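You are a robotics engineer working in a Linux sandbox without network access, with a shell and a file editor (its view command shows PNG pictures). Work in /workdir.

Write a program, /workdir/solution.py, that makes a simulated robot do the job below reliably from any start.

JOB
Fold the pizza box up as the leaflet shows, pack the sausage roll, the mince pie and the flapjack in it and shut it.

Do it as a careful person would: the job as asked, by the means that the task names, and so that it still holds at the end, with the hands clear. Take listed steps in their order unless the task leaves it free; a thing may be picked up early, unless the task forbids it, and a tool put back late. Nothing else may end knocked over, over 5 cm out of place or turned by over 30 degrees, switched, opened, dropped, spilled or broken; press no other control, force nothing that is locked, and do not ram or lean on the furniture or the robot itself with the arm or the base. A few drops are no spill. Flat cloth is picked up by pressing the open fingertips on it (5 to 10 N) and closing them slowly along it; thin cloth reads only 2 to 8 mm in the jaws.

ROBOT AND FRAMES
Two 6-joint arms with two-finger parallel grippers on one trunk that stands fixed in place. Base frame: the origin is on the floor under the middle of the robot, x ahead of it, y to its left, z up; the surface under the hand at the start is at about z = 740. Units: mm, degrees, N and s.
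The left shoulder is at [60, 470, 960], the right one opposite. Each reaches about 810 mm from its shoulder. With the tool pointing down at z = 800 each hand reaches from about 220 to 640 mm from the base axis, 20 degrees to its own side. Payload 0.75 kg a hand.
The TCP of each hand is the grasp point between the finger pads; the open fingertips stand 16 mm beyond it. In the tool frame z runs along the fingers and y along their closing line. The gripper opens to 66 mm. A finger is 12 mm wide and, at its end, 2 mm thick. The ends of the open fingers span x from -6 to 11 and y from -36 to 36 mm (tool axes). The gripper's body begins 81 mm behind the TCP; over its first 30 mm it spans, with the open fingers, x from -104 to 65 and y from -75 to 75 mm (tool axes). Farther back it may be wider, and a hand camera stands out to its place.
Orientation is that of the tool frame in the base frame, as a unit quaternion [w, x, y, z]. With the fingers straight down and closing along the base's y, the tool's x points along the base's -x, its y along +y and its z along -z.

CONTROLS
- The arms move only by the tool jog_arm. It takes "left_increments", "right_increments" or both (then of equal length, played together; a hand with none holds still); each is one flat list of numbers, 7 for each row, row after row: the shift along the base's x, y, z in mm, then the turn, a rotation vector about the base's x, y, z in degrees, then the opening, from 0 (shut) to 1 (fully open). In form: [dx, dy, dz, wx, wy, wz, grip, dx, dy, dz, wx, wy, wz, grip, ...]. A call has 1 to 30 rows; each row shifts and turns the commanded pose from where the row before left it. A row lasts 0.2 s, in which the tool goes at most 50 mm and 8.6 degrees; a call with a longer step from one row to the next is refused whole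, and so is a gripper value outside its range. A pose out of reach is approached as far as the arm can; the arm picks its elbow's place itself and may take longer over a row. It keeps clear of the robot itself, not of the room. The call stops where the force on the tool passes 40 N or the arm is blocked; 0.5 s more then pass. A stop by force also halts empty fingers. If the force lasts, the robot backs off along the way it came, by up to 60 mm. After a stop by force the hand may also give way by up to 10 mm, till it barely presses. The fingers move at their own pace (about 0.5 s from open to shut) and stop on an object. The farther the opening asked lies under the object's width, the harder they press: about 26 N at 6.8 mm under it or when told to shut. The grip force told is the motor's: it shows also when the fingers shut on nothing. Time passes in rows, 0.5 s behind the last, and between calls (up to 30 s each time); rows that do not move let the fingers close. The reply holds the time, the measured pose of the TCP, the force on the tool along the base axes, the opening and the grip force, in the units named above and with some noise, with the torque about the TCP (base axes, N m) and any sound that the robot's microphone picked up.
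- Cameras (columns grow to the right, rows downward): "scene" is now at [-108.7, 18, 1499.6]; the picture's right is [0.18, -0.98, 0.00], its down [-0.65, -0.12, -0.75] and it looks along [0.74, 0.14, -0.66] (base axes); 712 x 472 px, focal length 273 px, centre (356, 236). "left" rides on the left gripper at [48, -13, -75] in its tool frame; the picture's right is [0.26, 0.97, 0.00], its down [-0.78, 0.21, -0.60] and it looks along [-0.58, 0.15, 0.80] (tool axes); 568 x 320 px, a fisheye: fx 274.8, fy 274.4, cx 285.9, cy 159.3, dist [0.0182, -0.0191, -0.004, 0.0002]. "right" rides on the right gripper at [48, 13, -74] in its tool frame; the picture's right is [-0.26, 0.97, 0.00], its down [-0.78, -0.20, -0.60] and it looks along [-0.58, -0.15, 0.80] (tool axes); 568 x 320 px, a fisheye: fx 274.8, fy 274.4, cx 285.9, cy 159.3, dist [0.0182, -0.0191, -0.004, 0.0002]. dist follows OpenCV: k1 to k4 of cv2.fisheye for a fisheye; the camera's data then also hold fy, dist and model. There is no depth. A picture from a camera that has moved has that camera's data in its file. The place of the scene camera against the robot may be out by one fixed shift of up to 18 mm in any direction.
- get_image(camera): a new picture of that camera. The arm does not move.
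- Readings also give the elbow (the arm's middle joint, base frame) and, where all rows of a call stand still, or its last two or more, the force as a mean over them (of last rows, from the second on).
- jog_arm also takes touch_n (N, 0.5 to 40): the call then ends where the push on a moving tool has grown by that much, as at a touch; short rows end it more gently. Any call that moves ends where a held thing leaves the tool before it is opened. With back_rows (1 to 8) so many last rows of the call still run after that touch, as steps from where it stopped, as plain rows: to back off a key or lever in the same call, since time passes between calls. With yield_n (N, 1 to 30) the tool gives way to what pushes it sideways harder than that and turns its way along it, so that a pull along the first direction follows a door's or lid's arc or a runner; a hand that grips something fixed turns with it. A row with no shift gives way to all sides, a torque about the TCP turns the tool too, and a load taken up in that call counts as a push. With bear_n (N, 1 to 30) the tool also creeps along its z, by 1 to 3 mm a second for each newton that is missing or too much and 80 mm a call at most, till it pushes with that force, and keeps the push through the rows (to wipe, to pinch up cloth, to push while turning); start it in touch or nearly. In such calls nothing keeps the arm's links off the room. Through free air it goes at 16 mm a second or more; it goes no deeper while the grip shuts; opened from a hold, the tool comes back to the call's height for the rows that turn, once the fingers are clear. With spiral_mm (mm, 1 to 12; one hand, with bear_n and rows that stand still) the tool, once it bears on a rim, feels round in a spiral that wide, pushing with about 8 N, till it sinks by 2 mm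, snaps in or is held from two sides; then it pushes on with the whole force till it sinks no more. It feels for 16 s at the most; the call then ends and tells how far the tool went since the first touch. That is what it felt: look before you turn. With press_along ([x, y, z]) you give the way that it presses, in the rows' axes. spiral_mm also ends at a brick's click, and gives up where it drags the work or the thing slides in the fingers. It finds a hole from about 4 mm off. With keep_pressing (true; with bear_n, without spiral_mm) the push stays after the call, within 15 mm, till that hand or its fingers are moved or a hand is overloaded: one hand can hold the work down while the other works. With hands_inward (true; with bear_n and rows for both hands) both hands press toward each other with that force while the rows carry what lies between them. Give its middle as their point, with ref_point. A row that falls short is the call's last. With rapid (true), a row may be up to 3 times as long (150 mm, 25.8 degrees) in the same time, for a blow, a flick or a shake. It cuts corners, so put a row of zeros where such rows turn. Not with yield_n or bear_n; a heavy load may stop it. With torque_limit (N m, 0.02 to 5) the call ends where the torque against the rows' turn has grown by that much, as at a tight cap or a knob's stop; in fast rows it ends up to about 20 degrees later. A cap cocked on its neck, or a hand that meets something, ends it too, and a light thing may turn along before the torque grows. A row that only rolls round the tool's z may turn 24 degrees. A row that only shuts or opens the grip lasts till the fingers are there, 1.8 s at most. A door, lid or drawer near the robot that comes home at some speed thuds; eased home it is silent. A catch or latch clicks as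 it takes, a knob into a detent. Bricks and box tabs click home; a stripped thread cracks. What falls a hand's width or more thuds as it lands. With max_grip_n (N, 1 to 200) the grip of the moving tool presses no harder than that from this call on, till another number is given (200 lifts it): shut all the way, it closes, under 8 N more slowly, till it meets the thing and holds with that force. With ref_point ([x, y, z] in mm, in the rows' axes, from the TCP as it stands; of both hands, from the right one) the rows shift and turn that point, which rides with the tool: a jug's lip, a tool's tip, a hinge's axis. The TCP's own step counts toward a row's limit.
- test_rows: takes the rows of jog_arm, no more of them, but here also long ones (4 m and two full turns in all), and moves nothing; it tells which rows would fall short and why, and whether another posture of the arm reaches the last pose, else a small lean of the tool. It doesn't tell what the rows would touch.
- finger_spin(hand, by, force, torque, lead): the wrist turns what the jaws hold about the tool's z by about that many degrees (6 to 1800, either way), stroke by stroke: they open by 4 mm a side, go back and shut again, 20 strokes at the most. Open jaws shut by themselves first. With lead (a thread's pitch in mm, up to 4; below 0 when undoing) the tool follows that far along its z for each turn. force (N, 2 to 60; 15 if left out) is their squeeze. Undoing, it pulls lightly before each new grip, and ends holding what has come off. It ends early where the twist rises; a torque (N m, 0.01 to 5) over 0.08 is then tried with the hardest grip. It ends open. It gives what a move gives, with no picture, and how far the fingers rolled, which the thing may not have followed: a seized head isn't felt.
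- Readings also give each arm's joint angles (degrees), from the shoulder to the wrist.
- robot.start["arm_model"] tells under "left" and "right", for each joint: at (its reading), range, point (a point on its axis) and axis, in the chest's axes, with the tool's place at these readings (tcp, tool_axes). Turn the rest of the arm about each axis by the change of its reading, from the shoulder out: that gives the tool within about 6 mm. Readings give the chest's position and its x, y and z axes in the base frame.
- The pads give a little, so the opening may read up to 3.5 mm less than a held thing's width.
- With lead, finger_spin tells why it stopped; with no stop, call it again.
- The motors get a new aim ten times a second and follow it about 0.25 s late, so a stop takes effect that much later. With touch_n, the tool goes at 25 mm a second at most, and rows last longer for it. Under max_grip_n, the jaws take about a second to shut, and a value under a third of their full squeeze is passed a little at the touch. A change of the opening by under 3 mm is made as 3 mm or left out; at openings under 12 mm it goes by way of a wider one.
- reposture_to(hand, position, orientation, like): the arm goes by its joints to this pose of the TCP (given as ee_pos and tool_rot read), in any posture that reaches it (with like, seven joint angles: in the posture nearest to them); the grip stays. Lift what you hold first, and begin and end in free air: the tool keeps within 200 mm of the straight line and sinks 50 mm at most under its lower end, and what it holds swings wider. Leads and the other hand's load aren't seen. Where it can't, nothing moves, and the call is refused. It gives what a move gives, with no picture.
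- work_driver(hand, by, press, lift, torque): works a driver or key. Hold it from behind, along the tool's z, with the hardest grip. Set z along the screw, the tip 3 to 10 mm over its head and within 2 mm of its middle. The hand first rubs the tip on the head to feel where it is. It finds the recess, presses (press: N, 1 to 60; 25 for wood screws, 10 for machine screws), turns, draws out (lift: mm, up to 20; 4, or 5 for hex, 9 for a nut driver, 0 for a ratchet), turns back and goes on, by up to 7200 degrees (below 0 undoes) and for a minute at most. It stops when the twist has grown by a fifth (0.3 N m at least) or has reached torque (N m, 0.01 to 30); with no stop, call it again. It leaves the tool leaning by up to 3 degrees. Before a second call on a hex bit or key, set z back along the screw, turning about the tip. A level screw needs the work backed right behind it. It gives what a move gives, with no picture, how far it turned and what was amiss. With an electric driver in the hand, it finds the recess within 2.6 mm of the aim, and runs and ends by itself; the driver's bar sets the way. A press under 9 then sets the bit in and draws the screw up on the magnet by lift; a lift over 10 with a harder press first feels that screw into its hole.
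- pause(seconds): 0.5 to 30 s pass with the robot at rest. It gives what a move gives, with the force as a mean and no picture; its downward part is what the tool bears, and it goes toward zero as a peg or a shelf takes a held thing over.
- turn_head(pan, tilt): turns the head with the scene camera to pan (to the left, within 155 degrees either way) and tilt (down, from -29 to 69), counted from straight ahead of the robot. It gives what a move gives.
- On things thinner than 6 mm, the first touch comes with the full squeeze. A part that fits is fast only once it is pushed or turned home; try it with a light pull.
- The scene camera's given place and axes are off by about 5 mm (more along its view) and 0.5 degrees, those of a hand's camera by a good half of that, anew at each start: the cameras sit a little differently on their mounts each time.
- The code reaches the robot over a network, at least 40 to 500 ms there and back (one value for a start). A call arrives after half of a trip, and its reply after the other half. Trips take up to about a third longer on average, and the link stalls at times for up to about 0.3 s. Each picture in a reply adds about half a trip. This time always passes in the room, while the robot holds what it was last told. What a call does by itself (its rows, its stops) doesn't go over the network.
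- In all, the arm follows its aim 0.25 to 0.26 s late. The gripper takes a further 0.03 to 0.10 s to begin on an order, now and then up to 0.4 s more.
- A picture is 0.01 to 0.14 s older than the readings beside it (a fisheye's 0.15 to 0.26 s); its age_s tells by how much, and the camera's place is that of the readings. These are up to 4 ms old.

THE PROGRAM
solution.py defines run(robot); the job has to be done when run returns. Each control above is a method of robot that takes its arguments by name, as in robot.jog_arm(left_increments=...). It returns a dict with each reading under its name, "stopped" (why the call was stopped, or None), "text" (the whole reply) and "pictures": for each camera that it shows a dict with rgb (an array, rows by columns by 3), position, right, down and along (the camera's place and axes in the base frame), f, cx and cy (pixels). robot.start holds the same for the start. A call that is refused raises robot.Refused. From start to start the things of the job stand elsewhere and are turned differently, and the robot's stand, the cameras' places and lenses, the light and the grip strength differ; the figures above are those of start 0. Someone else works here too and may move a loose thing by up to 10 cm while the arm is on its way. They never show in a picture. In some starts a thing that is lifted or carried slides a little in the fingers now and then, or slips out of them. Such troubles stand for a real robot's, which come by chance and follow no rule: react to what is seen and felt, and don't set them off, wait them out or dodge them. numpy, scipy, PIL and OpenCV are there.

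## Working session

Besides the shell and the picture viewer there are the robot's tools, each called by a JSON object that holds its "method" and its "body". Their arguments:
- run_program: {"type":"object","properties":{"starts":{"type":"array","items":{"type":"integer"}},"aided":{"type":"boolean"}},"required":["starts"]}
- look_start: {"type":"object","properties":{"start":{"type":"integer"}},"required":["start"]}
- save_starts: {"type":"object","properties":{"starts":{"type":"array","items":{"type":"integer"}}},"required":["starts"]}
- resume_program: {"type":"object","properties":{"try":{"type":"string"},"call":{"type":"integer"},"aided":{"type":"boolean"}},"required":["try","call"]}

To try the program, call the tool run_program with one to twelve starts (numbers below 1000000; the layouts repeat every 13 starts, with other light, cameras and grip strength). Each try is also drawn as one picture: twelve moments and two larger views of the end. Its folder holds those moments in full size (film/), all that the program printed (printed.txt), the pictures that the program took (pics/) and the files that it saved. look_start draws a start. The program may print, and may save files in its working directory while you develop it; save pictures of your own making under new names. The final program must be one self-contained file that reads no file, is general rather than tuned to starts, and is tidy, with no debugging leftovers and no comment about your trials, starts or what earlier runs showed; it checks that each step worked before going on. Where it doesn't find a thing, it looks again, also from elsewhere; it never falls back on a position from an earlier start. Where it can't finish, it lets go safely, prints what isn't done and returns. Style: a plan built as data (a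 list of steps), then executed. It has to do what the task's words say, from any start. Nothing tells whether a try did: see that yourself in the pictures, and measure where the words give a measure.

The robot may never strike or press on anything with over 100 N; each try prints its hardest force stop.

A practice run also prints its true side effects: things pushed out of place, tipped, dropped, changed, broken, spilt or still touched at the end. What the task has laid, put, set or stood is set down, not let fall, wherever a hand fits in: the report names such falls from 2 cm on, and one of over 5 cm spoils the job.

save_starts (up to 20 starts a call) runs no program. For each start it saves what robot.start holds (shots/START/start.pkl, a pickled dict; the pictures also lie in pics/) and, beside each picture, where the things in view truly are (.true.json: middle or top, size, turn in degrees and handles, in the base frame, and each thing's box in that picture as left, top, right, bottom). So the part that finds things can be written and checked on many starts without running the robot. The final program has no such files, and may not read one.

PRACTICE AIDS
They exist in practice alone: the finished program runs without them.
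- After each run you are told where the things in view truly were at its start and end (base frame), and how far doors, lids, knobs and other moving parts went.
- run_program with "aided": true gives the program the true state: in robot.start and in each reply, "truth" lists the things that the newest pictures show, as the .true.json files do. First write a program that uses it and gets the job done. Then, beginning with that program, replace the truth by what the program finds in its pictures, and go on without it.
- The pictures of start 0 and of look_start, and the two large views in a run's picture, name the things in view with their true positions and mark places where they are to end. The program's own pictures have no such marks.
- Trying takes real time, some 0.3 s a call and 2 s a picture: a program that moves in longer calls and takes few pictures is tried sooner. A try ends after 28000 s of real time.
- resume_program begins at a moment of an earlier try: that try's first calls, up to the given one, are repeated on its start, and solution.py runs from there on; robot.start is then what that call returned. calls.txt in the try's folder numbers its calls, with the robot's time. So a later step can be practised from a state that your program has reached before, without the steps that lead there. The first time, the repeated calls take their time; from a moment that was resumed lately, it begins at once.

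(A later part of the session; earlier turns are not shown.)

```bash
cd /workdir; cat src/g_lid.py src/h_food.py
```

```text
# ---------------------------------------------------------------- leaflet 6 to 8: back wall, wings, flap
# The lid's `slope` is the sum of the back wall's and the lid's creases: 0 lying flat, 180 shut.

FRONT_GRIP, FRONT_AXES = vec(0, 85.5, 14), tool(0, 10)
OVER_LID = {"left": To(vec(0, 170, 170), tool(-90, 25), OPEN), "right": To(vec(-90, -290, 230), tool(50, 20), OPEN)}


def lid_now(rig):
    return rig.belief["back"], rig.belief["back"] + rig.belief["lid"]


def on_lid(back, slope, distance):
    """The point on the lid's middle line at a distance from its hinge."""
    return vec(0, -86.6, CARD / 2) + 45.1 * swing(-Y, back)[0] + distance * swing(-Y, slope)[0]


def drawn_back(to, distance):
    return To(to.tip - distance * to.R[:, 2], to.R, to.width, to.push)


def grip_front(rig):
    rig.travel("left", To(FRONT_GRIP + 80 * Z, FRONT_AXES, 40))
    rig.move(left=[To(FRONT_GRIP), To(width=0), wait(), To(push=-12 * Z, rows=2)], grip=200)
    if not 5 < rig.width("left") < 12:
        raise Trouble("the front wall is not in the fingers")


def free_front(rig):
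    rig.move(left=[To(push=ZERO), To(width=40), wait(), To(FRONT_GRIP + 90 * Z)])


def slide_tray(rig, spot):
    """Slide the tray over the table by its front wall."""
    rig.travel("right", To(*rig.local(vec(330, -420, 1000), tool(50, 20)), OPEN))
    grip_front(rig)
    rig.move(left=[To(push=ZERO), *slid(rig, spot, FRONT_GRIP, FRONT_AXES), wait()])
    rig.belief.expect("box", spot, vec(5, 5, 3))
    free_front(rig)


def raise_back(rig):
    """Tip the tray so that a finger gets under the lid's end, stand the lid up on the back wall and hold it there."""
    R, edge = tool(0, 10, 25), vec(0, 88, 0)

    def behind(back, bend, distance=177, force=0):
        inward = swing(-Y, back + bend)[1]
        return finger(on_lid(back, back + bend, distance) - 2 * inward, R, -Y, push=force * inward)

    def tipped(angle, force):
        return To(edge + rot(X, -angle) @ (FRONT_GRIP - edge), rot(X, -angle) @ FRONT_AXES, push=-force * Z, rows=3)

    start = max(8, lid_now(rig)[1] - 8)
    rig.travel("right", To(behind(start, 0, 235).tip + 100 * Z, R, OPEN))
    grip_front(rig)
    rig.move(left=tipped(12 if start < 15 else 0, 3))
    rig.move(right=[behind(start - 1, 0, 230), wait(), behind(start, 0, 173)])
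    rig.move(left=[tipped(0, 3), To(push=-15 * Z)])
    rig.move(right=[*(behind(0.9 * a, 0.1 * a, 175, 1) for a in np.arange(start + 5, 97, 5)),
                    behind(87, 20, force=1), behind(88, 27, force=1)])
    rig.hold(30)
    rig.move(right=[*(behind(40 + 48 * k, 10 + 17 * k) for k in np.linspace(0.9, 0, 8)),
                    behind(45, 0, 240), behind(50, 0, 255)])
    free_front(rig)


def wing_grip(s, back, slope, bend, width, slant=12, distance=120, push=ZERO):
    """Fingers that come down along the lid and hold a wing, bent by `bend`, by its faces."""
    along, inward = swing(-Y, slope)
    c, sn = cs(bend)
    wing, normal = s * c * X + sn * inward, c * inward - s * sn * X
    R = frame(-cs(slant)[0] * along - cs(slant)[1] * wing, normal, wing)
    return To(on_lid(back, slope, distance) + 77 * s * X + 21 * wing, R, width, push)


def pinch(rig, hand, name):
    rig.move(**{hand: [To(width=0), wait()]})
    if rig.width(hand) < 0.8:
        raise Trouble(f"the fingers missed the {name}")


def fold_wing(rig, side):
    name, (back, slope) = side + " wing", lid_now(rig)

    def grip(bend, width=0):
        return wing_grip(SIDES[side], back, slope, bend, width)

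    rig.travel("right", drawn_back(grip(60, OPEN), 120))
    grip_front(rig)
    rig.move(right=[drawn_back(grip(40, OPEN), 70), wait(), grip(40, OPEN)])
    pinch(rig, "right", name)
    rig.move(right=[*map(grip, np.linspace(50, 115, 8)), wait(3), *map(grip, (100, 85, 60)), To(width=40), wait(),
                    drawn_back(grip(60, 40), 120)])
    free_front(rig)


def fold_flap(rig):
    back, slope = lid_now(rig)

    def grip(bend, width=0, lower=0.0):
        spot = on_lid(back - 0.6 * lower, slope - lower, 162.3) + 14 * swing(-Y, slope - lower + bend)[0]
        return To(spot, tool(0, 5, 90 - slope + lower - bend), width)

    start = rig.belief["flap"]
    rig.travel("right", drawn_back(grip(start, OPEN), 90))
    grip_front(rig)
    rig.move(right=grip(start, OPEN))
    pinch(rig, "right", "flap")
    rig.move(right=[grip(a, 0, a / 115 * (slope - 35)) for a in np.linspace(start + 10, 115, 12)]
             + [grip(90, 0, slope - 40), grip(60, 0, -5), To(width=40), wait(), drawn_back(grip(60, 40), 70)])
    free_front(rig)


def crease_flap(rig):
    """Pinch the flap flat against the lid for a while, so that it stays bent past square and finds its way in."""
    rest_back, rest = lid_now(rig)

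    def astride(slope, skew, width=OPEN, push=0.0, pull=0.0, bias=0.0):
        """One finger on the lid's outside, the other on the flap's, their closing line `skew` off the lid's normal."""
        along, inward = swing(-Y, slope)
        back = np.interp(slope, (rest - 20, rest, 100), (rest_back - 18, rest_back, 87))
        closing = cs(skew)[1] * along + cs(skew)[0] * inward
        return To(on_lid(back, slope, 134) - 1.5 * inward + width / 2 * closing, tool(0, 5, 90 - slope + skew + bias),
                  width, push * inward + pull * along)

    def squeezed(bend):
        c, s = cs(bend)
        gap = vec(28 + 27 * c + 1.5 * s, 1.5 + 27 * s - 1.5 * c)
        slope, push, bias = (np.interp(bend, (100, 170), ends) for ends in ((100, 85), (1.2, 0.5), (0, 12)))
        return astride(slope, min(np.degrees(np.arctan2(*gap)), 90 - bend / 2), np.hypot(*gap), push,
                       np.interp(bend, (70, 120), (0, 1.5)), bias)

    low = rest - 8
    rig.travel("right", drawn_back(astride(low, low - 38), 80))
    grip_front(rig)
    rig.move(right=[astride(a, a - 38, push=1.5 * (a - low) / (100 - low)) for a in np.linspace(low, 100, 12)]
             + [wait(), *map(squeezed, range(55, 177, 5))])
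    pinch(rig, "right", "flap")
    rig.hold(30)
    rig.move(right=[astride(85, np.interp(w, (10, OPEN), (0, 45)), w) for w in np.linspace(12, OPEN, 10)]
             + [astride(a, a - 40) for a in np.linspace(85, low, 6)] + [drawn_back(astride(low, low - 40), 80)])
    free_front(rig)
# ---------------------------------------------------------------- packing

@dataclass
class Bake:
    """`corners` span its shape, from the middle of its foot with x along it; `spot` is its place in the box."""
    name: str
    corners: np.ndarray
    spot: np.ndarray
    lean: float

    @property
    def size(self):
        return np.ptp(self.corners, axis=0)

    @property
    def round(self):
        return self.size[0] < 1.1 * self.size[1]

    def outline(self, turn, eye):
        """Points on the outline that is seen from `eye`, and its direction there."""
        corners = self.corners @ rot(Z, turn).T
        rays, across = corners - eye, np.linalg.svd(eye[None])[2][1:]
        ring = corners[cv2.convexHull(np.float32(rays @ across.T / (rays @ eye)[:, None] * 1e5), returnPoints=False)[:, 0]]
        sides = np.roll(ring, -1, 0) - ring
        ends = np.cumsum(np.linalg.norm(sides, axis=1))
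        way = (np.arange(48) + 0.5) / 48 * ends[-1]
        side = np.searchsorted(ends, way)
        return ring[side] + sides[side] - (ends[side] - way)[:, None] * unit(sides[side]), unit(sides[side])

    def predict(self, picture, place):
        points, along = self.outline(place[3], picture.position - place[:3])
        pixels, normals, slope = picture.project_edges(place[:3] + points, along)
        return pixels, normals, np.c_[slope, np.radians(np.cross(points, slope) @ Z)]

    def fit(self, pictures, place, doubt):
        """Fit the place (x, y and z of the foot, turn)."""
        return fit_edges(pictures, self.predict, place, np.diag(vec(doubt, doubt, 2.5, doubt) ** 2))


CIRCLE = np.transpose(cs(np.arange(0, 360, 10)))
ARCH = [(19 * c, 5 + (17 if s > 0 else 5) * s) for c, s in np.sign(CIRCLE) * np.abs(CIRCLE) ** 0.8]
BAKES = [Bake("sausage roll", vec(*((x, y, z) for x in (-38.5, 38.5) for y, z in ARCH)), vec(32, -29, CARD), 20),
         Bake("mince pie", vec(*((r * c, r * s, z) for r, z in ((20, 0), (27.5, 20)) for c, s in CIRCLE)),
              vec(0, 39, CARD), 10),
         Bake("flapjack", vec(*product((-34.5, 34.5), (-17.5, 17.5), (0, 17.5))), vec(-32, -30, CARD), 20)]
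SLATE = TABLE + 8
SOFT_GRIP = 4


def over(rig, bake, place, height):
    """The left hand's open fingers astride a bake. Higher up they keep back, so that the camera sees all of it."""
    toward = np.degrees(np.arctan2(*(place[:3] - SHOULDER["left"])[1::-1]))
    heading = toward if bake.round else toward + wrap(place[3] - toward, 180)
    back = max(0, 0.8 * height - 22) * rot(Z, heading) @ X
    return To(*rig.local(place[:3] + height * Z - back, tool(heading, bake.lean)), OPEN)


def inspect(rig, bake, place, doubt, scene=()):
    """Where the left hand's camera sees this bake near a place, or None."""
    rig.hold(0.6)
    pictures = [rig.picture("left", card_only=False), *scene]
    fits = {other.name: other.fit(pictures, place, doubt) for other in BAKES}
    own = fits[bake.name]
    return own.state if own.share > 0.65 and own.score == max(fit.score for fit in fits.values()) else None


def find_bake(rig, bake):
    """Search the table from the head, then check the likeliest places from close above."""
    park(rig, "left")
    rig.hold(0.6)
    scene = rig.picture("scene", card_only=False)
    spots = np.mgrid[220:680:4, -100:540:4, SLATE:SLATE + 1].reshape(3, -1).T
    scores, turns = scene.search(lambda turn: bake.outline(turn, scene.position - spots.mean(0)), spots,
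                                 [0] if bake.round else range(0, 180, 10), 1.0)
    for x, y, turn in best_places(spots, scores, turns, 5, 45):
        place = vec(x, y, SLATE, turn)
        view = over(rig, bake, place, 100)
        if rig.reaches("left", view):
            rig.travel("left", view)
            place = inspect(rig, bake, place, 8, [scene])
            if place is not None:
                return place
    raise Trouble(f"the {bake.name} is not seen")


def note_if_packed(rig, bake, place):
    """Count a bake as packed if it lies on the base, near its place and clear of where the lid's wings and flap go."""
    if place is not None:
        foot, R = rig.local(place[:3], rot(Z, place[3]))
        if np.abs(foot + bake.corners @ R.T)[:, :2].max() < 73 and np.linalg.norm(foot - bake.spot) < 14:
            rig.packed.add(bake.name)
    return bake.name in rig.packed


def pack(rig, bake):
    """Take a bake softly, carry it low over the front wall and set it down in its place."""
    place = find_bake(rig, bake)
    if note_if_packed(rig, bake, place):
        return
    rig.move(left=[over(rig, bake, place, 45), wait()])
    place = inspect(rig, bake, place, 3)
    if place is None:
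        raise Trouble(f"the {bake.name} has moved")
    grasp = over(rig, bake, place, 6)
    rig.move(left=[To(grasp.tip + 26 * Z, grasp.R, rows=2), wait(), To(grasp.tip, rows=3), wait()])
    rig.move(left=[To(width=0), wait(6)], grip=SOFT_GRIP)
    R, down = tool(-90, bake.lean), bake.spot + 5 * Z
    for path in ([To(grasp.tip + 36 * Z, rows=4)], [To(vec(down[0], 150, 48), R, rows=6)],
                 [To(vec(down[0], 140, 66), rows=2), To(vec(*down[:2], 66), rows=5), wait()],
                 [To(down + 15 * Z, rows=4), wait(), To(down, rows=3), wait()]):
        if abs(rig.width("left") + 3 - bake.size[1]) > 7:
            raise Trouble(f"the {bake.name} is not in the fingers")
        rig.move(left=path, step=20)
    rig.move(left=[To(width=min(OPEN, rig.width("left") + 10)), wait(3), To(down + 60 * Z, rows=4)])
    rig.move(left=To(vec(down[0], down[1] + 58, 103), width=OPEN, rows=4), grip=200)
    origin, axes = rig.belief.box_frame()
    note_if_packed(rig, bake, inspect(rig, bake, vec(*origin + axes @ bake.spot, rig.belief["box"][2] + 90), 6))
```

```bash
cd /workdir; cat src/i_shut.py src/y_plan.py; cat dev/hook.py dev/build.py dev/s.sh dev/ed.py dev/lib.py
```

```text
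# ---------------------------------------------------------------- leaflet 9: shutting

OVER_SHUT = {"left": To(vec(-20, 190, 150), tool(-80, 20), OPEN), "right": To(vec(-90, -170, 190), tool(50, 15), OPEN)}


def tuck_wings(rig):
    """Lower the lid while the left hand holds the near wing in and the right presses on the far one and the lid."""
    rest_back, rest = lid_now(rig)

    def back(slope):
        return np.interp(slope, (rest, 108), (rest_back, 90))

    def spring(slope):
        """The force that holds the lid down."""
        return np.interp(slope, (55, 95, 180), (0, 1.5, 7.8)) * swing(-Y, slope)[1]

    def far(slope, bend, push=ZERO, clear=0, lift=0):
        along, inward = swing(-Y, slope)
        (c, s), (cr, sr) = cs(bend), cs(24)
        ck, sk = cs(np.interp(slope, (30, 110, 160), (82, 30, -20)))
        R = frame(ck * (cr * inward - sr * X) - sk * along, cr * X + sr * inward, -along)
        spot = on_lid(back(slope), slope, 118) + (77 + 24 * c / s) * X + (24 - lift) * inward
        return finger(spot + (1.5 + clear) * (s * X - c * inward), R, X, push=push)

    def near(slope, bend, width=0, push=ZERO):
        return wing_grip(-1, back(slope), slope, bend, width, 32, 122, push)

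    upright, start = max(86, rest), far(rest, 57, clear=8, lift=35)
    rig.travel("right", To(start.tip + 110 * swing(-Y, rest)[0], start.R, OPEN))
    rig.travel("left", drawn_back(near(upright, 57, 44), 110))
    rig.move(right=[start, wait(), *(far(a, 57, 0.6 * spring(a), 4) for a in np.linspace(rest, upright, 6)), wait()])
    rig.move(left=[drawn_back(near(upright, 57, 44), 50), wait(), near(upright, 57, 44), wait()])
    pinch(rig, "left", "near wing")
    left, right = [], []
    for slope in np.arange(upright + 2, 145, 2):
        bend = np.interp(slope, (upright, 124, 134, 144), (57, 100, 100, 92))
        squeeze = 0.12 * (bend - 57) * X
        rearward = -np.interp(slope, (86, 95, 120, 150), (0, 2.5, 2.5, 0)) * swing(-Y, slope)[0]
        left.append(near(slope, bend, 0, 0.3 * spring(slope) + rearward + squeeze))
        right.append(far(slope, bend, 0.7 * spring(slope) - squeeze))
    rig.move(left=left, right=right)
    away = drawn_back(near(144, 90, 7), 45)
    rig.move(left=[near(144, 90, 7), wait(), away, To(away.tip + vec(-20, 50, 10))],
             right=[far(144, 100, spring(144), 8), wait(3)])
    rig.move(right=[*(far(a, 100, 0.8 * spring(a), 8) for a in (147, 150, 153, 156, 156)),
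                    far(156, 100, 0.5 * spring(156), 10, -2), To(far(156, 100, clear=25).tip + 45 * Z, push=ZERO)])


def press_lid(rig):
    """Press the lid home; its flap slides in behind the front wall."""
    R, slope = tool(-90, 20), lid_now(rig)[1]

    def on_top(slope, force):
        inward = swing(-Y, slope)[1]
        return To(on_lid(90, slope, 135) - 3 * inward, R, 40, force * inward)

    rig.travel("left", To(on_top(slope - 15, 0).tip + 40 * Z, R, 40))
    rig.move(left=[on_top(slope - 15, 0), wait(), *(on_top(a, 5) for a in np.arange(slope - 10, 170, 4)),
                   *(on_top(a, 9) for a in (171, 174, 177, 180)), wait(4)])
    rig.lift("left")
# ---------------------------------------------------------------- the plan

@dataclass
class Step:
    """`act(rig, *args)` is done with the box at `spot` (x, y, turn), and the outcome is seen from `views`.

    `bends` gives, for each crease that the step works on, the least angle that will do and the usual one.
    `check` tells whatever else has to hold.
    """
    name: str
    act: callable
    args: tuple = ()
    spot: tuple = None
    views: dict = None
    bends: dict = field(default_factory=dict)
    check: callable = lambda rig: True
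    tries: int = 4

    def done(self, rig):
        return self.check(rig) and all(rig.belief[name] >= least for name, (least, _) in self.bends.items())


def packed(bake):
    return lambda rig: bake.name in rig.packed


def known(doubt, *names):
    return lambda rig: max(map(rig.belief.doubt, names)) < doubt


PRISE_SPOT, SIDE_SPOT, TRAY_SPOT = (388, -58, 0), (400, -55, 0), (380, -55, 0)
LID_SPOT, SHUT_SPOT = (385, 27, 0), (360, -25, -10)
LOCKED = {"front": (83, 89), "top": (65, 81), "inner": (80, 98),
          **{f"{side} {part}": (0, 90) for side in SIDES for part in ("side", "front ear")}}
TUCKED = {"back": (80, 90), "lid": (55, 68), "near wing": (0, 87), "far wing": (0, 87)}

PLAN = [
    Step("find the blank", find_blank, check=known(20, "box"), tries=2),
    Step("calibrate the arms on it", calibrate, views=OVER_TRAY, check=known(0.7, *HANDS)),
    Step("prise the near side up", prise_side, (), PRISE_SPOT, OVER_TRAY, {"near side": (9, 15)}, tries=6),
    Step("fold the near side", fold_side, ("near",), SIDE_SPOT, OVER_TRAY, {"near side": (75, 85)}),
    Step("start the far side's crease", tip_far_side, (), TRAY_SPOT, OVER_TRAY, {"far side": (9, 13)}),
    Step("fold the far side", fold_side, ("far",), TRAY_SPOT, OVER_TRAY, {"far side": (74, 82)}),
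    *(Step(f"fold the {side} front ear in", fold_ear, (side, "front"), TRAY_SPOT, OVER_TRAY,
           {f"{side} front ear": (65, 88), f"{side} side": (0, 82)}) for side in SIDES),
    Step("start the front wall's crease", tip_front, (), TRAY_SPOT, OVER_TRAY, {"front": (6, 10)}),
    Step("fold the front wall up", raise_front, (), TRAY_SPOT, OVER_TRAY, {"front": (30, 45)}),
    Step("roll the inner wall over the ears and lock it", lock_front, (), TRAY_SPOT, OVER_TRAY, LOCKED),
    *(Step(f"fold the {side} back ear in", fold_ear, (side, "back"), LID_SPOT, OVER_TRAY,
           {f"{side} back ear": (70, 90)}) for side in SIDES),
    Step("fold the back wall up", raise_back, (), LID_SPOT, OVER_LID, {"back": (32, 44), "lid": (0, 13)}),
    *(Step(f"fold the {side} wing in", fold_wing, (side,), LID_SPOT, OVER_LID, {f"{side} wing": (48, 56)})
      for side in ("far", "near")),
    Step("fold the flap in", fold_flap, (), LID_SPOT, OVER_LID, {"flap": (45, 57), "back": (0, 44)}),
    Step("crease the flap past square", crease_flap, (), LID_SPOT, OVER_LID, {"flap": (95, 104), "back": (0, 44)}),
    *(Step(f"pack the {bake.name}", pack, (bake,), LID_SPOT, OVER_LID, check=packed(bake)) for bake in BAKES),
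    Step("lower the lid with its wings inside", tuck_wings, (), SHUT_SPOT, OVER_LID, TUCKED),
    Step("press the lid shut", press_lid, (), None, OVER_SHUT, {"lid": (86, 90)}),
]


def let_go(rig):
    """Open the fingers and take both hands straight up."""
    for hand, arm in rig.arms.items():
        tip, R = rig.pose(hand)
        arm.restart(rig.reply)
        try:
            rig.move(**{hand: [To(width=min(OPEN, rig.width(hand) + 20), rows=3), wait(),
                               To(tip + max(20, 130 - tip[2]) * Z)]}, grip=200)
        except Trouble as trouble:
            print(f"The {hand} hand did not get clear: {trouble}")


def bring(rig, spot):
    """Slide the box to a spot unless it is there."""
    for _ in range(4):
        if spot is None or is_at(rig, spot):
            return
        (slide_tray if rig.belief["inner"] > 80 else drag_blank)(rig, spot)
        rig.look(OVER_LID if rig.belief["back"] > 10 else OVER_TRAY)


def carry_out(rig, step):
    """Try a step until it is seen to be done."""
    def look():
        if step.views:
            rig.look(step.views, {name: usual for name, (_, usual) in step.bends.items()})

    for _ in range(step.tries):
        if step.done(rig):
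            return True
        for part in (lambda: (bring(rig, step.spot), step.act(rig, *step.args)), look):
            try:
                part()
            except Trouble as trouble:
                print(f"{step.name}: {trouble}")
                let_go(rig)
    return step.done(rig)


def run(robot):
    rig = Rig(robot)
    for number, step in enumerate(PLAN):
        if not carry_out(rig, step):
            let_go(rig)
            print("Not done:", "; ".join(step.name for step in PLAN[number:]))
            return
    print("Done: the box is folded, packed and shut.")

# ======== dev only
import pickle,sys,io,base64,copy,traceback
np.set_printoptions(precision=1,suppress=True,linewidth=200)
TN={'front':'front wall','top':'wall top','inner':'inner wall','back':'back wall','lid':'lid','flap':'lid flap','near side':'right side','far side':'left side','near front ear':'right front ear','far front ear':'left front ear','near back ear':'right back ear','far back ear':'left back ear','near wing':'right lid wing','far wing':'left lid wing'}
AB={n:''.join(w[0] for w in n.split()) if ' ' in n else n[:2] for n in TN}
class D: n=0;truth={};log=[];looks=[];snaps={};moves=[];pics=[];fresh=set();prev={};heard=''
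def L(*a): D.log.append(' '.join(str(x) for x in a))
def tnow(n): return D.truth.get('pizza box '+TN[n],{}).get('now')
def tang(all=False):
    out=[]
    for n in TN:
        v=tnow(n)
        if v is not None and D.truth['pizza box '+TN[n]]['t']==D.tn and (abs(v-D.prev.get(n,0))>=2.5 or all and abs(v)>=2): out.append('%s=%.0f'%(AB[n],v));D.prev[n]=v
    return ' '.join(out)
def tbox():
    b=D.truth.get('pizza box')
    if not b: return vec(0,0,0,0)
    y=wrap(b['yaw']-180)
    for k in('front wall','back wall'):
        t=D.truth.get('pizza box '+k)
        if t and t['t']==b['t']: y+=wrap(np.degrees(np.arctan2(t['axis'][1],t['axis'][0]))-y,180)/2;break
    return vec(*b['centre'][:2],y,b.get('tilt',0))
D.tn=0;D.b0=vec(0,0,0,0);D.shift=None
_call,_move,_look,_update,_pic=Rig.call,Rig.move,Rig.look,Belief.update,Rig.picture
def where():
    f=sys._getframe(2);names=[]
    while f and f.f_code.co_name not in('carry_out','run','exp'):
        if f.f_code.co_name not in('move_','look_','call_','update_','<lambda>'): names.append(f.f_code.co_name)
        f=f.f_back
    return '<'.join(n[:9] for n in names[:2])
def call_(s,c,**k):
    D.n+=1
    try: r=_call(s,c,**k)
    except Trouble as e: L('#%d REFUSED'%D.n,c,e);raise
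    if 'truth' in r:
        D.tn=D.n
        for t in r['truth']: D.truth[t['name']]=dict(t,t=D.n)
    ex=[l for l in r['text'].split('\n') if l.strip() and not l.startswith(('t:','left_','right_','chest','head pan','left joints allow','right joints allow','stops so far','taken'))]
    if ex: L('  #%d'%D.n,' / '.join(ex)[:220])
    if c in('jog_arm','reposture_to','pause'): D.moves.append(dict(n=D.n,c=c,**{h:dict(q=read_joints(r,h),qa=a.joints.copy(),way=a.way.copy(),cmd=a.commanded,push=a.push,F=r[h+'_force']) for h,a in s.arms.items()}))
    if c=='pause' and k['seconds']>5: L('#%d held'%D.n,tang())
    return r
def move_(s,step=30,grip=None,**p):
    try: _move(s,step,grip,**p)
    finally:
        w=where();B=s.belief.box_frame()[1];d=tbox()-D.b0;a=tang()
        if not w.startswith(('travel','lift')):
          for h in p:
            t=s.pose(h)[0];arm=s.arms[h];i=lambda v:','.join('%.0f'%x for x in v)
            L('#%d'%D.n,w,h[0],'(%s) e(%s) F(%s) w%.1f'%(i(t),i(t-s.local(arm.tip,arm.R)[0]),i(B.T@vec(*s.reply[h+'_force'])),s.width(h)),'b(%s)'%i(d) if np.abs(d).max()>2.5 else '',a);a=''
        elif a: L('#%d'%D.n,w,a)
def pic_(s,cam,card_only=True):
    p=_pic(s,cam,card_only);p.reply={k:v for k,v in s.reply.items() if k not in('pictures','truth','text')};p.n=D.n
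    import cv2
    p.rec=dict(cam=cam,n=D.n,data={k:v for k,v in p.data.items() if k!='rgb'},png=cv2.imencode('.png',np.ascontiguousarray(p.data['rgb']))[1],reply=p.reply,state=s.belief.state.copy(),truth={k:v for k,v in D.truth.items() if v['t']==D.n});D.pics.append(p.rec);return p
def update_(s,pics,g):
    if not pics: return False
    pre=(s.state.copy(),s.covariance.copy());D.fits=[]
    ok=_update(s,pics,g);f=max(D.fits,key=lambda f:f.score)
    fresh={n:tnow(n) for n in TN if tnow(n) is not None and D.truth['pizza box '+TN[n]]['t']>=pics[0].n};tb=tbox();D.b0=tb
    D.looks.append(dict(n=D.n,pics=[p.n for p in pics],pre=pre,guesses=g,post=(f.state.copy(),f.covariance.copy()),ok=ok,truth=fresh,box=tb,where=where()))
    est=dict(zip(CREASES,f.state[BENDS]));d=f.state[:3]-tb[:3]
    L('#%d LOOK'%D.n,where(),'ok' if ok else 'BAD','%.0f%%/%.0f%%/%d'%(f.share*100,f.worst*100,f.count),f.state[:3].round(),'d',d,' '.join('%s=%.0f/%s'%(AB[n],v,'%.0f'%fresh[n] if n in fresh else '~%.0f'%(tnow(n) or 0)) for n,v in est.items() if n in g or abs(v-fresh.get(n,v))>5))
    return ok
_fe=fit_edges;D.fits=[]
def fit_edges(*a): f=_fe(*a);D.fits.append(f);return f
_inspect=inspect
def inspect(rig,bake,place,doubt,scene=()):
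    D.fits=[];r=_inspect(rig,bake,place,doubt,scene);f=D.fits[[b.name for b in BAKES].index(bake.name)];t=D.truth.get(bake.name);off=rig.belief['box'][:2]-tbox()[:2]
    L('#%d INSPECT'%D.n,bake.name,'ok' if r is not None else 'BAD',['%.0f%%'%(f.share*100) for f in D.fits],f.state.round(),'from',(f.state-place).round(),'err',None if not t else vec(*(f.state[:2]-off-t['centre'][:2]),f.state[2]-t['foot_top_z'][0],wrap(f.state[3]-t['yaw'],180)),'tilt',t and t.get('tilt'));return r
Rig.call,Rig.move,Belief.update,Rig.picture=call_,move_,update_,pic_
def snap(rig):
    D.snaps[D.n]=pickle.dumps(dict(state=rig.belief.state,cov=rig.belief.covariance,arms={h:{k:v for k,v in a.__dict__.items() if k!='belief'} for h,a in rig.arms.items()},extra={k:v for k,v in rig.__dict__.items() if k not in('robot','reply','belief','arms')},reply={k:v for k,v in rig.reply.items() if k not in('pictures','truth')},n=D.n,truth=D.truth))
def restore(rig,b):
    d=pickle.loads(base64.b64decode(b));rig.belief.state,rig.belief.covariance=d['state'],d['cov'];rig.__dict__.update(d['extra']);rig.packed=set(rig.packed);rig.reply=d['reply'];D.n=d['n'];D.truth=d['truth'];D.b0=tbox()
    for h,a in rig.arms.items(): a.__dict__.update(d['arms'][h])
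_carry=carry_out
def carry_out(rig,step):
    n0=D.n;cnt=[0];act=step.act
    def counted(*a): cnt[0]+=1;return act(*a)
    L('== #%d %s t=%s'%(D.n,step.name,rig.reply.get('t')));snap(rig);step=copy.copy(step);step.act=counted
    ok=_carry(rig,step);D.sum.append('%s%s'%(cnt[0],'' if ok else 'X'));return ok
_run=run;D.sum=[];_print=print
def print(*a): L('PRINT',*a)
RESUME=None;FIRST=0;LAST=None
_init=Rig.__init__
def init_(s,robot):
    if RESUME: robot.start=dict(pickle.loads(base64.b64decode(RESUME))['reply'],**{k:v for k,v in robot.start.items() if k!='text'})
    _init(s,robot);D.rig=s
    if RESUME: restore(s,RESUME)
Rig.__init__=init_
def run(robot):
    global PLAN
    PLAN=PLAN[FIRST:LAST]
    try:
        if 'exp' in globals(): exp(Rig(robot))
        else: _run(robot)
    except Exception: L(traceback.format_exc());_print('CRASH',traceback.format_exc()[-300:])
    finally:
        L('== #%d end t=%s'%(D.n,D.rig.reply.get('t')),tang(True));snap(D.rig);_print(' '.join(D.sum))
        open('log.txt','w').write('\n'.join(D.log)+'\n');pickle.dump(dict(looks=D.looks,snaps=D.snaps,moves=D.moves,pics=D.pics),open('out.pkl','wb'))
"build.py final | build.py [first last] [run call] ; extra code from stdin if piped"
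import sys,glob,pickle,base64,select
src='\n\n'.join(open(f).read().rstrip('\n')+'\n' for f in sorted(glob.glob('/workdir/src/[a-y]_*.py')))
a=sys.argv[1:]
if a[:1]!=['final']:
    src+=open('/workdir/dev/hook.py').read()
    if len(a)>=2: src+='FIRST=%s;LAST=%s\n'%(a[0],a[1])
    if len(a)>=4:
        d=pickle.load(open(glob.glob('/workdir/runs/%s*'%a[2])[0]+'/out.pkl','rb'));src+='RESUME=%r\n'%base64.b64encode(d['snaps'][int(a[3])])
    if a[-1:]==['-']: src+=sys.stdin.read()
open('/workdir/solution.py','w').write(src);compile(src,'s','exec')
#!/bin/bash
# s.sh RUN_START [from-step-regex [to-step-regex]]
f=$(ls -d /workdir/runs/$1* | head -1)/log.txt
if [ -z "$2" ]; then grep -E "^==|LOOK|PRINT|INSPECT|stopped|Trace|Error" $f | cut -c1-150; else sed -n "/^== .*$2/,/^== .*${3:-end}/p" $f | cut -c1-170; fi
def sub(p,a,b,n=1):
    p='/workdir/src/'+p if '/' not in p else p
    s=open(p).read();assert s.count(a)==n,(p,a,s.count(a));open(p,'w').write(s.replace(a,b))
def between(p,a,b,new):
    p='/workdir/src/'+p if '/' not in p else p
    s=open(p).read();i=s.index(a);j=len(s) if b is None else s.index(b,i);open(p,'w').write(s[:i]+new+s[j:])
import sys,pickle,glob,time
sys.path.insert(0,'/workdir/dev')
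for _f in sorted(glob.glob('/workdir/src/[a-y]_*.py')): exec(compile(open(_f).read(),_f,'exec'))
import dv
np.set_printoptions(precision=2,suppress=True,linewidth=190)
def overlay(b,pic,state=None,scale=1):
    state=b.state if state is None else state
    px,n,J=b.predict(pic,state);im=np.ascontiguousarray(pic.data['rgb']).copy()
    im=cv2.resize(im,None,fx=scale,fy=scale,interpolation=cv2.INTER_CUBIC)
    use=pic.sample(pic.clear,px[:,None])[:,0]>.99
    if use.any():
        off,st=pic.edges(px[use],n[use],3);h=(st*np.exp(-.5*(off/.9)**2)).sum(1)>.15
        for p,g in zip(px[use],h):
            x,y=np.round((p+.5)*scale-.5).astype(int);im[y:y+1,x:x+1]=(0,160,0) if g else (0,0,255)
            if scale>1: im[y:y+2,x:x+2]=(0,160,0) if g else (0,0,255)
    if pic.camera=='scene':
        u,v=(pic.project(b.box_frame(state)[0]+[0,-50,30])*scale).astype(int);H,W=320*scale//2,568*scale//2
        im=cv2.resize(np.pad(im,((H,H),(W,W),(0,0)))[v+H//2:v+H//2+H,u+W//2:u+W//2+W],(568*scale,320*scale),interpolation=cv2.INTER_NEAREST)
        return im
    return im[::-1,::-1]
def show(ims,cols=2,s=1):
    from PIL import Image
    ims=list(ims)
    while len(ims)%cols: ims.append(0*ims[0])
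    m=Image.fromarray(np.vstack([np.hstack(ims[i:i+cols]) for i in range(0,len(ims),cols)]));m.resize((int(m.width*s),int(m.height*s)),Image.LANCZOS).save('/workdir/pics/m.png')

def load(run):
    return pickle.load(open(glob.glob('/workdir/runs/%s*/out.pkl'%run)[0],'rb'))
def mkpic(rec,card_only=True):
    return Picture(rec['cam'],dict(rec['data'],rgb=cv2.imdecode(rec['png'],1)),rec['reply'],card_only)
```

```bash
cd /workdir; dev/s.sh 061_start2 roll; dev/s.sh 060_start0 "front wall up" "near back"; dev/s.sh 060_start4 "front wall up" "near back"
```

```text
== #236 roll the inner wall over the ears and lock it t=528.3
#238 travel<land fr=43 ns=83 fs=76 nfe=96 ffe=79
#239 land<press_bas r (1,-30,6) e(1,-0,0) F(-1,-4,20) w20.0  
#242 lock_fron<counted l (-1,116,73) e(-1,-1,2) F(-6,7,4) w49.6  fr=86 to=4 in=3 ffe=89
#243 lock_fron<counted l (-1,92,67) e(-1,-2,1) F(-4,8,6) w49.6  fr=94 to=20 in=12 nfe=125 ffe=105
#244 lock_fron<counted l (-2,83,57) e(-2,-3,1) F(-5,6,8) w47.0  to=42
#245 lock_fron<counted l (-2,81,48) e(-2,-2,1) F(-5,3,9) w47.5  to=62 fs=81 nfe=110 ffe=110
#246 lock_fron<counted l (-1,79,48) e(-1,-3,10) F(-11,11,20) w44.0  to=58 in=31
#247 lock_fron<counted l (-1,78,49) e(-1,-3,15) F(-12,14,23) w39.8  to=60 fs=85
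  #248 stopped in row 4 (left hand): the force on the tool passed its limit at 40 N (the readings are from after the stop); the commanded pose is now the measured one
#248 lock_fron<counted l (-0,73,51) e(-0,-5,30) F(1,-0,3) w32.5  fr=91 to=64 ns=86 ffe=103
PRINT roll the inner wall over the ears and lock it: stopped in row 4 (left hand): the force on the tool passed its limit at 40 N (the readings are from after the stop); 
#249 let_go l (3,68,142) e(3,-5,12) F(0,-0,-4) w52.4  fr=52 to=33 in=14 ns=83 fs=81 nfe=97 ffe=80
#250 let_go r (3,-27,137) e(3,3,7) F(-0,1,-6) w40.5  
#258 LOOK look<look ok 80%/79%/1307 [378. -62.  -2.] d [-6.  -0.2 -0.1] fr=51/52 to=34/33 in=14/14 ns=78/~83 nfe=99/97 fs=83/~81 ffe=78/80
#261 land<press_bas r (1,-29,6) e(1,1,0) F(-4,-6,24) w20.2  
#264 lock_fron<counted l (-2,89,62) e(-2,1,-1) F(-7,8,2) w49.8  fr=88 to=40 ffe=93
#265 lock_fron<counted l (-3,85,58) e(-3,-2,-0) F(-5,6,5) w47.0  to=42 in=22
#266 lock_fron<counted l (-3,82,45) e(-3,-1,-1) F(-3,4,8) w47.5  fr=85 to=62 in=28
#267 lock_fron<counted l (-3,82,36) e(-3,0,-2) F(-4,5,6) w45.4  to=80 in=36 ns=90 fs=88 ffe=89
#268 lock_fron<counted l (-3,83,30) e(-3,2,-4) F(-7,6,7) w40.5  fr=87 to=91 in=41 nfe=91
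#269 lock_fron<counted l (-3,76,19) e(-3,-2,-2) F(-3,3,4) w28.7  to=97 in=51
#270 lock_fron<counted l (-2,80,18) e(-2,-3,1) F(7,-13,-6) w20.9  in=63
#271 lock_fron<counted l (-2,80,17) e(-2,-3,5) F(-4,4,22) w20.9  
#272 lock_fron<counted l (-2,79,15) e(-2,-4,7) F(-4,4,30) w21.6  
#273 lock_fron<counted l (-2,81,17) e(-2,1,-2) F(-2,3,-11) w19.0  to=86 in=77
#274 lock_fron<counted l (-2,82,17) e(-2,-1,0) F(6,-8,-7) w17.4  to=82 in=83
#275 lock_fron<counted l (-2,81,15) e(-2,-2,3) F(-6,8,19) w17.6  
#276 lock_fron<counted l (-1,81,11) e(-1,-2,3) F(1,-4,26) w18.3  
#277 lock_fron<counted l (-2,82,15) e(-2,2,-4) F(-0,2,-9) w16.7  to=77 in=91
#278 lock_fron<counted l (-1,86,15) e(-1,3,-2) F(4,-6,-8) w8.5  fr=90 to=72 in=108
  #279 heard: click, click
#279 lock_fron<counted l (-1,86,11) e(-1,3,-1) F(-3,5,18) w8.7  to=80 in=101
#280 lock_fron<counted l (-1,86,5) e(-1,3,-3) F(-3,4,23) w8.5  
#281 lock_fron<counted l (1,86,110) e(1,1,0) F(0,-0,-5) w43.5  
#290 LOOK look<look ok 77%/67%/1297 [379. -61.  -2.] d [-5.7  0.  -0.2] fr=87/90 to=100/79 in=87/100 ns=84/~89 nfe=93/90 fs=90/~89 ffe=83/90
PRINT Done: the box is folded, packed and shut.
== #290 end t=619.1 fr=90 to=79 in=100 nfe=90
== #210 fold the front wall up t=541.4
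#213 land<press_bas r (-0,-27,9) e(-0,3,3) F(-8,-9,28) w19.5  
#215 raise_fro<counted l (0,51,92) e(0,1,1) F(-3,8,2) w65.9  fr=91 to=8 in=6 fs=77 ffe=92
#216 raise_fro<counted l (-1,124,129) e(-1,-0,1) F(1,-1,-6) w65.9  fr=44 to=1 in=1 ffe=82
#224 LOOK look<look ok 79%/74%/1280 [384. -58.  -2.] d [-7.9 -0.7  0.1] fr=46/44
== #224 roll the inner wall over the ears and lock it t=569.1
#227 land<press_bas r (-0,-28,9) e(-0,2,3) F(-7,-5,26) w19.5  
#230 lock_fron<counted l (-1,113,72) e(-1,-2,1) F(-6,8,2) w49.8  fr=90 ffe=90
#231 lock_fron<counted l (2,79,31) e(2,6,-4) F(-6,8,4) w38.2  to=77 in=56 ns=90 fs=88 nfe=94
#232 lock_fron<counted l (-4,79,10) e(-4,1,-4) F(-1,-0,6) w25.2  to=96 in=62 nfe=90
#233 lock_fron<counted l (0,85,11) e(0,5,-1) F(1,-2,-7) w8.4 b(4,1,-1,0) to=72 in=108
#234 lock_fron<counted l (1,86,10) e(1,6,-2) F(-12,20,4) w10.1 b(4,1,-1,0) to=76 in=104
#235 lock_fron<counted l (1,85,11) e(1,5,-1) F(7,-8,-5) w8.4 b(5,0,-1,0) 
#236 lock_fron<counted l (1,85,12) e(1,5,-0) F(7,-9,-3) w9.2 b(5,0,-1,0) to=73 in=108
#237 lock_fron<counted l (1,83,12) e(1,3,-0) F(9,-11,-5) w13.7 b(5,0,-1,0) 
#238 lock_fron<counted l (-0,86,11) e(-0,6,-1) F(-9,14,3) w8.4 b(4,1,-0,0) to=79 in=102
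  #239 heard: click, click
#239 lock_fron<counted l (1,86,10) e(1,6,-2) F(-12,21,2) w11.3 b(5,0,-1,0) 
#240 lock_fron<counted l (0,85,112) e(0,0,2) F(2,-2,-5) w43.7 b(5,0,-1,0) 
#249 LOOK look<look ok 76%/70%/1315 [389. -60.  -3.] d [-6.8 -1.6  0.1] fr=87/90 to=92/79 in=96/100 ns=86/~89 nfe=81/90 fs=91/~89 ffe=93/90
== #249 fold the near back ear in t=619.3
== #174 fold the front wall up t=428.9
#177 land<press_bas r (1,-29,8) e(1,1,2) F(-5,-8,29) w19.8  
#179 raise_fro<counted l (1,50,93) e(1,-0,2) F(-5,10,1) w66.0  fr=90 to=7 in=6 fs=77 ffe=91
#180 raise_fro<counted l (-1,124,127) e(-1,-0,-1) F(1,-1,-6) w66.0  fr=43 to=1 in=1 ffe=82
#188 LOOK look<look ok 79%/75%/1264 [382. -57.  -3.] d [-10.3   1.5  -0.5] fr=45/43
== #188 roll the inner wall over the ears and lock it t=452.8
#191 land<press_bas r (0,-29,8) e(0,1,2) F(-6,-9,28) w19.8  
#194 lock_fron<counted l (-0,114,73) e(-0,-1,3) F(-6,7,2) w49.5  fr=88 to=4 ffe=89
#195 lock_fron<counted l (0,78,31) e(0,5,-4) F(-7,7,7) w37.8  to=97 in=31 ns=91 fs=90 nfe=91
#196 lock_fron<counted l (-5,76,10) e(-5,-2,-4) F(0,-2,4) w27.6  in=59
#197 lock_fron<counted l (-3,84,10) e(-3,4,-2) F(2,-3,-7) w8.4  fr=90 to=72 in=109 ns=88
#198 lock_fron<counted l (-2,84,10) e(-2,4,-2) F(-13,18,4) w9.6 b(3,0,-1,0) to=78 in=102
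#199 lock_fron<counted l (-1,84,10) e(-1,4,-2) F(6,-10,-4) w8.4 b(3,0,-1,0) to=71 in=109
#200 lock_fron<counted l (-1,83,11) e(-1,3,-1) F(8,-10,-5) w9.3 b(3,0,-1,0) 
#201 lock_fron<counted l (-2,82,11) e(-2,2,-1) F(10,-12,-5) w13.5 b(3,0,-1,0) to=65
#202 lock_fron<counted l (-2,84,9) e(-2,4,-3) F(-10,15,4) w8.4  to=78 in=103
  #203 heard: click, click
#203 lock_fron<counted l (-0,85,11) e(-0,5,-1) F(-14,22,4) w10.8 b(3,0,-1,1) 
#204 lock_fron<counted l (-0,86,112) e(-0,1,2) F(1,-1,-5) w43.5 b(4,0,-2,0) in=100
#213 LOOK look<look ok 76%/67%/1309 [386. -58.  -4.] d [-9.4  0.7 -0.1] fr=87/90 to=96/79 in=93/100 ns=86/~89 nfe=96/90 fs=90/~89 ffe=93/90
== #213 fold the near back ear in t=494.8
```

```bash
cd /workdir; for s in 0 2 4 6; do echo "--- $s"; dev/s.sh 060_start$s "fold the near side" "start the front" | grep -E "^==|held|LOOK|fold_ear"; done; dev/s.sh 060_start0 "near back ear" "back wall up" | grep -E "^==|held|LOOK|fold_ear"
```

```text
--- 0
== #91 fold the near side t=136.8
#98 held ns=146 nfe=-28 nbe=-28
#99 held 
#108 LOOK look<look ok 82%/81%/992 [409. -56.   1.] d [-6.9 -0.5  0. ] ns=83/~87
== #108 start the far side's crease t=228.5
#125 LOOK look<bring ok 83%/81%/979 [380. -55.   0.] d [-7.4 -0.6  0.1] 
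#142 LOOK look<look ok 83%/80%/950 [379. -55.   0.] d [-6.7 -0.6  0.1] fs=12/~13
== #142 fold the far side t=289.4
#149 held ffe=-3 fbe=-3
#150 held 
#159 LOOK look<look ok 81%/78%/1123 [378. -59.  -2.] d [-6.9 -0.3  0.1] fs=82/~81
== #159 fold the near front ear in t=381.6
#165 fold_ear<counted l (-35,56,15) e(-8,-5,1) F(-5,8,3) w39.9  ns=77 nfe=166
#166 held 
#167 fold_ear<counted l (-80,57,74) e(-2,-2,-0) F(0,-1,-6) w39.9  ns=88 nfe=100
#176 LOOK look<look ok 82%/81%/1178 [380. -58.  -2.] d [-7.2 -0.   0.3] ns=86/~88 nfe=100/100
== #176 fold the far front ear in t=445.5
#182 fold_ear<counted l (30,62,16) e(3,1,2) F(-9,7,3) w39.9  fs=73 ffe=134
#183 held ffe=137
#184 fold_ear<counted l (81,62,78) e(3,4,3) F(2,-1,-6) w39.9  fs=81 ffe=76
#193 LOOK look<look ok 81%/80%/1234 [382. -56.  -1.] d [-7.  -0.5 -0.2] fs=82/~81 ffe=75/76
== #193 start the front wall's crease t=509.8
--- 2
== #103 fold the near side t=130.0
#110 held ns=139 nfe=-9 nbe=-9
#111 held 
#120 LOOK look<look ok 80%/79%/983 [409. -52.   4.] d [-6.7 -0.7 -0.3] ns=78/~83
== #120 start the far side's crease t=217.1
#137 LOOK look<bring ok 82%/80%/971 [379. -54.   1.] d [-6.6 -0.4 -0.3] 
#154 LOOK look<look ok 81%/79%/975 [378. -57.   1.] d [-6.2  0.4  0. ] fs=13/~12
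== #154 fold the far side t=268.9
#161 held ffe=-4 fbe=-3
#162 held 
#171 LOOK look<look ok 82%/79%/1155 [376. -62.  -1.] d [-6.2  0.2 -0.4] fs=83/~81
== #171 fold the near front ear in t=356.8
#177 fold_ear<counted l (-37,57,15) e(-10,-4,1) F(-6,9,3) w39.9  ns=72 nfe=161
#178 held 
#179 fold_ear<counted l (-79,57,75) e(-1,-1,1) F(0,0,-6) w40.0  ns=83 nfe=97
#188 LOOK look<look ok 81%/79%/1203 [376. -61.  -1.] d [-6.1 -0.5 -0.3] ns=80/~83 nfe=97/97
== #188 fold the far front ear in t=416.7
#194 fold_ear<counted l (30,62,15) e(3,2,1) F(-9,8,3) w39.8  fs=72 ffe=130
#195 held ffe=134
#196 fold_ear<counted l (81,60,76) e(3,1,2) F(-0,-0,-5) w39.9  fs=81 ffe=73
#205 LOOK look<look ok 80%/78%/1226 [376. -61.  -1.] d [-5.7 -0.3 -0.2] fs=83/~81 ffe=72/73
== #205 start the front wall's crease t=476.4
--- 4
== #55 fold the near side t=60.4
#62 held ns=144 nfe=-22 nbe=-22
#63 held 
#72 LOOK look<look ok 81%/78%/973 [402. -59.   1.] d [-10.2   1.6   0.1] ns=83/~86
== #72 start the far side's crease t=147.0
#89 LOOK look<bring ok 80%/76%/925 [381. -54.  -0.] d [-10.2   1.6  -0.3] 
#106 LOOK look<look ok 80%/74%/925 [382. -55.  -0.] d [-9.4  1.6 -0.1] fs=13/~12
== #106 fold the far side t=197.0
#113 held ffe=-3 fbe=-3
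#114 held 
#123 LOOK look<look ok 82%/79%/1110 [379. -59.  -3.] d [-9.7  1.9 -0.5] fs=82/~81
== #123 fold the near front ear in t=284.0
#129 fold_ear<counted l (-35,55,15) e(-8,-6,1) F(-7,8,2) w39.9  ns=76 nfe=165
#130 held 
#131 fold_ear<counted l (-78,57,75) e(-0,-1,1) F(-0,-1,-6) w39.9  ns=86 nfe=99
#140 LOOK look<look ok 82%/80%/1154 [381. -57.  -2.] d [-9.5  1.6 -0.4] ns=84/~86 nfe=99/99
== #140 fold the far front ear in t=343.2
#146 fold_ear<counted l (31,62,16) e(4,2,2) F(-10,9,4) w39.9  fs=76 ffe=135
#147 held ffe=138
#148 fold_ear<counted l (80,60,76) e(2,2,1) F(2,-2,-7) w39.9  fs=81 ffe=75
#157 LOOK look<look ok 81%/79%/1181 [382. -56.  -2.] d [-10.4   2.   -0.2] fs=82/~81 ffe=74/75
== #157 start the front wall's crease t=402.5
--- 6
== #88 fold the near side t=109.7
#95 held ns=142 nfe=-18 nbe=-18
#96 held 
#105 LOOK look<look ok 82%/74%/1005 [405. -57.   4.] d [ 3.6  2.  -0. ] ns=81/~85
== #105 start the far side's crease t=196.5
#122 LOOK look<bring ok 80%/71%/1002 [380. -56.   1.] d [2.7 1.3 0.3] 
#139 LOOK look<look ok 79%/68%/986 [381. -58.   1.] d [3.6 1.3 0.2] fs=13/~12
== #139 fold the far side t=247.3
#146 held 
#147 held 
#156 LOOK look<look ok 80%/78%/1139 [378. -62.  -1.] d [3.4 1.4 0. ] fs=82/~80
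== #156 fold the near front ear in t=334.6
#162 fold_ear<counted l (-34,55,15) e(-7,-6,1) F(-5,8,3) w39.6  ns=76 nfe=162
#163 held 
#164 fold_ear<counted l (-80,57,74) e(-2,-1,-0) F(0,-1,-6) w39.9  ns=85 nfe=98
#173 LOOK look<look ok 80%/79%/1174 [379. -61.  -1.] d [3.4 1.3 0.3] ns=83/~85 nfe=101/98
== #173 fold the far front ear in t=394.5
#179 fold_ear<counted l (30,63,16) e(3,3,2) F(-8,8,4) w39.9  fs=72 ffe=129
#180 held ffe=134
#181 fold_ear<counted l (83,60,75) e(5,2,1) F(2,-2,-5) w39.9  fs=81 ffe=78
#190 LOOK look<look ok 80%/78%/1214 [381. -59.  -1.] d [2.8 1.7 0.1] fs=83/~81 ffe=77/78
== #190 start the front wall's crease t=454.0
== #249 fold the near back ear in t=619.3
#262 LOOK look<bring ok 76%/68%/1361 [388.   6.   0.] d [-7.4 -1.7  0.3] to=95/79 in=93/100 nfe=79/90
#275 LOOK look<bring ok 76%/69%/1338 [387.  23.   0.] d [-7.  -1.2  0. ] to=96/78 in=91/100 nfe=80/90
#278 land<fold_ear l (33,23,5) e(-2,-2,0) F(0,-0,26) w43.9  
#281 fold_ear<counted r (-34,-58,17) e(-4,5,3) F(-3,-8,4) w39.3  nbe=172
#282 held 
#283 fold_ear<counted r (-28,-139,66) e(0,-1,-0) F(5,7,-6) w39.7  nbe=103
#292 LOOK look<look ok 76%/70%/1347 [387.  24.   0.] d [-7.3 -1.2  0. ] to=97/78 in=91/100 nfe=81/90 nbe=103/103
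== #292 fold the far back ear in t=733.0
#295 land<fold_ear l (-37,23,5) e(-2,-2,0) F(-1,2,28) w44.1  
#298 fold_ear<counted r (31,-63,17) e(1,0,3) F(-9,-8,4) w39.5  fbe=156
#299 held fbe=161
#300 fold_ear<counted r (30,-138,67) e(2,-0,1) F(8,6,-5) w39.7  fbe=96
#309 LOOK look<look ok 76%/70%/1379 [387.  24.   0.] d [-7.3 -1.1  0.2] to=97/78 in=91/100 nfe=81/90 fbe=98/96
== #309 fold the back wall up t=794.0
```

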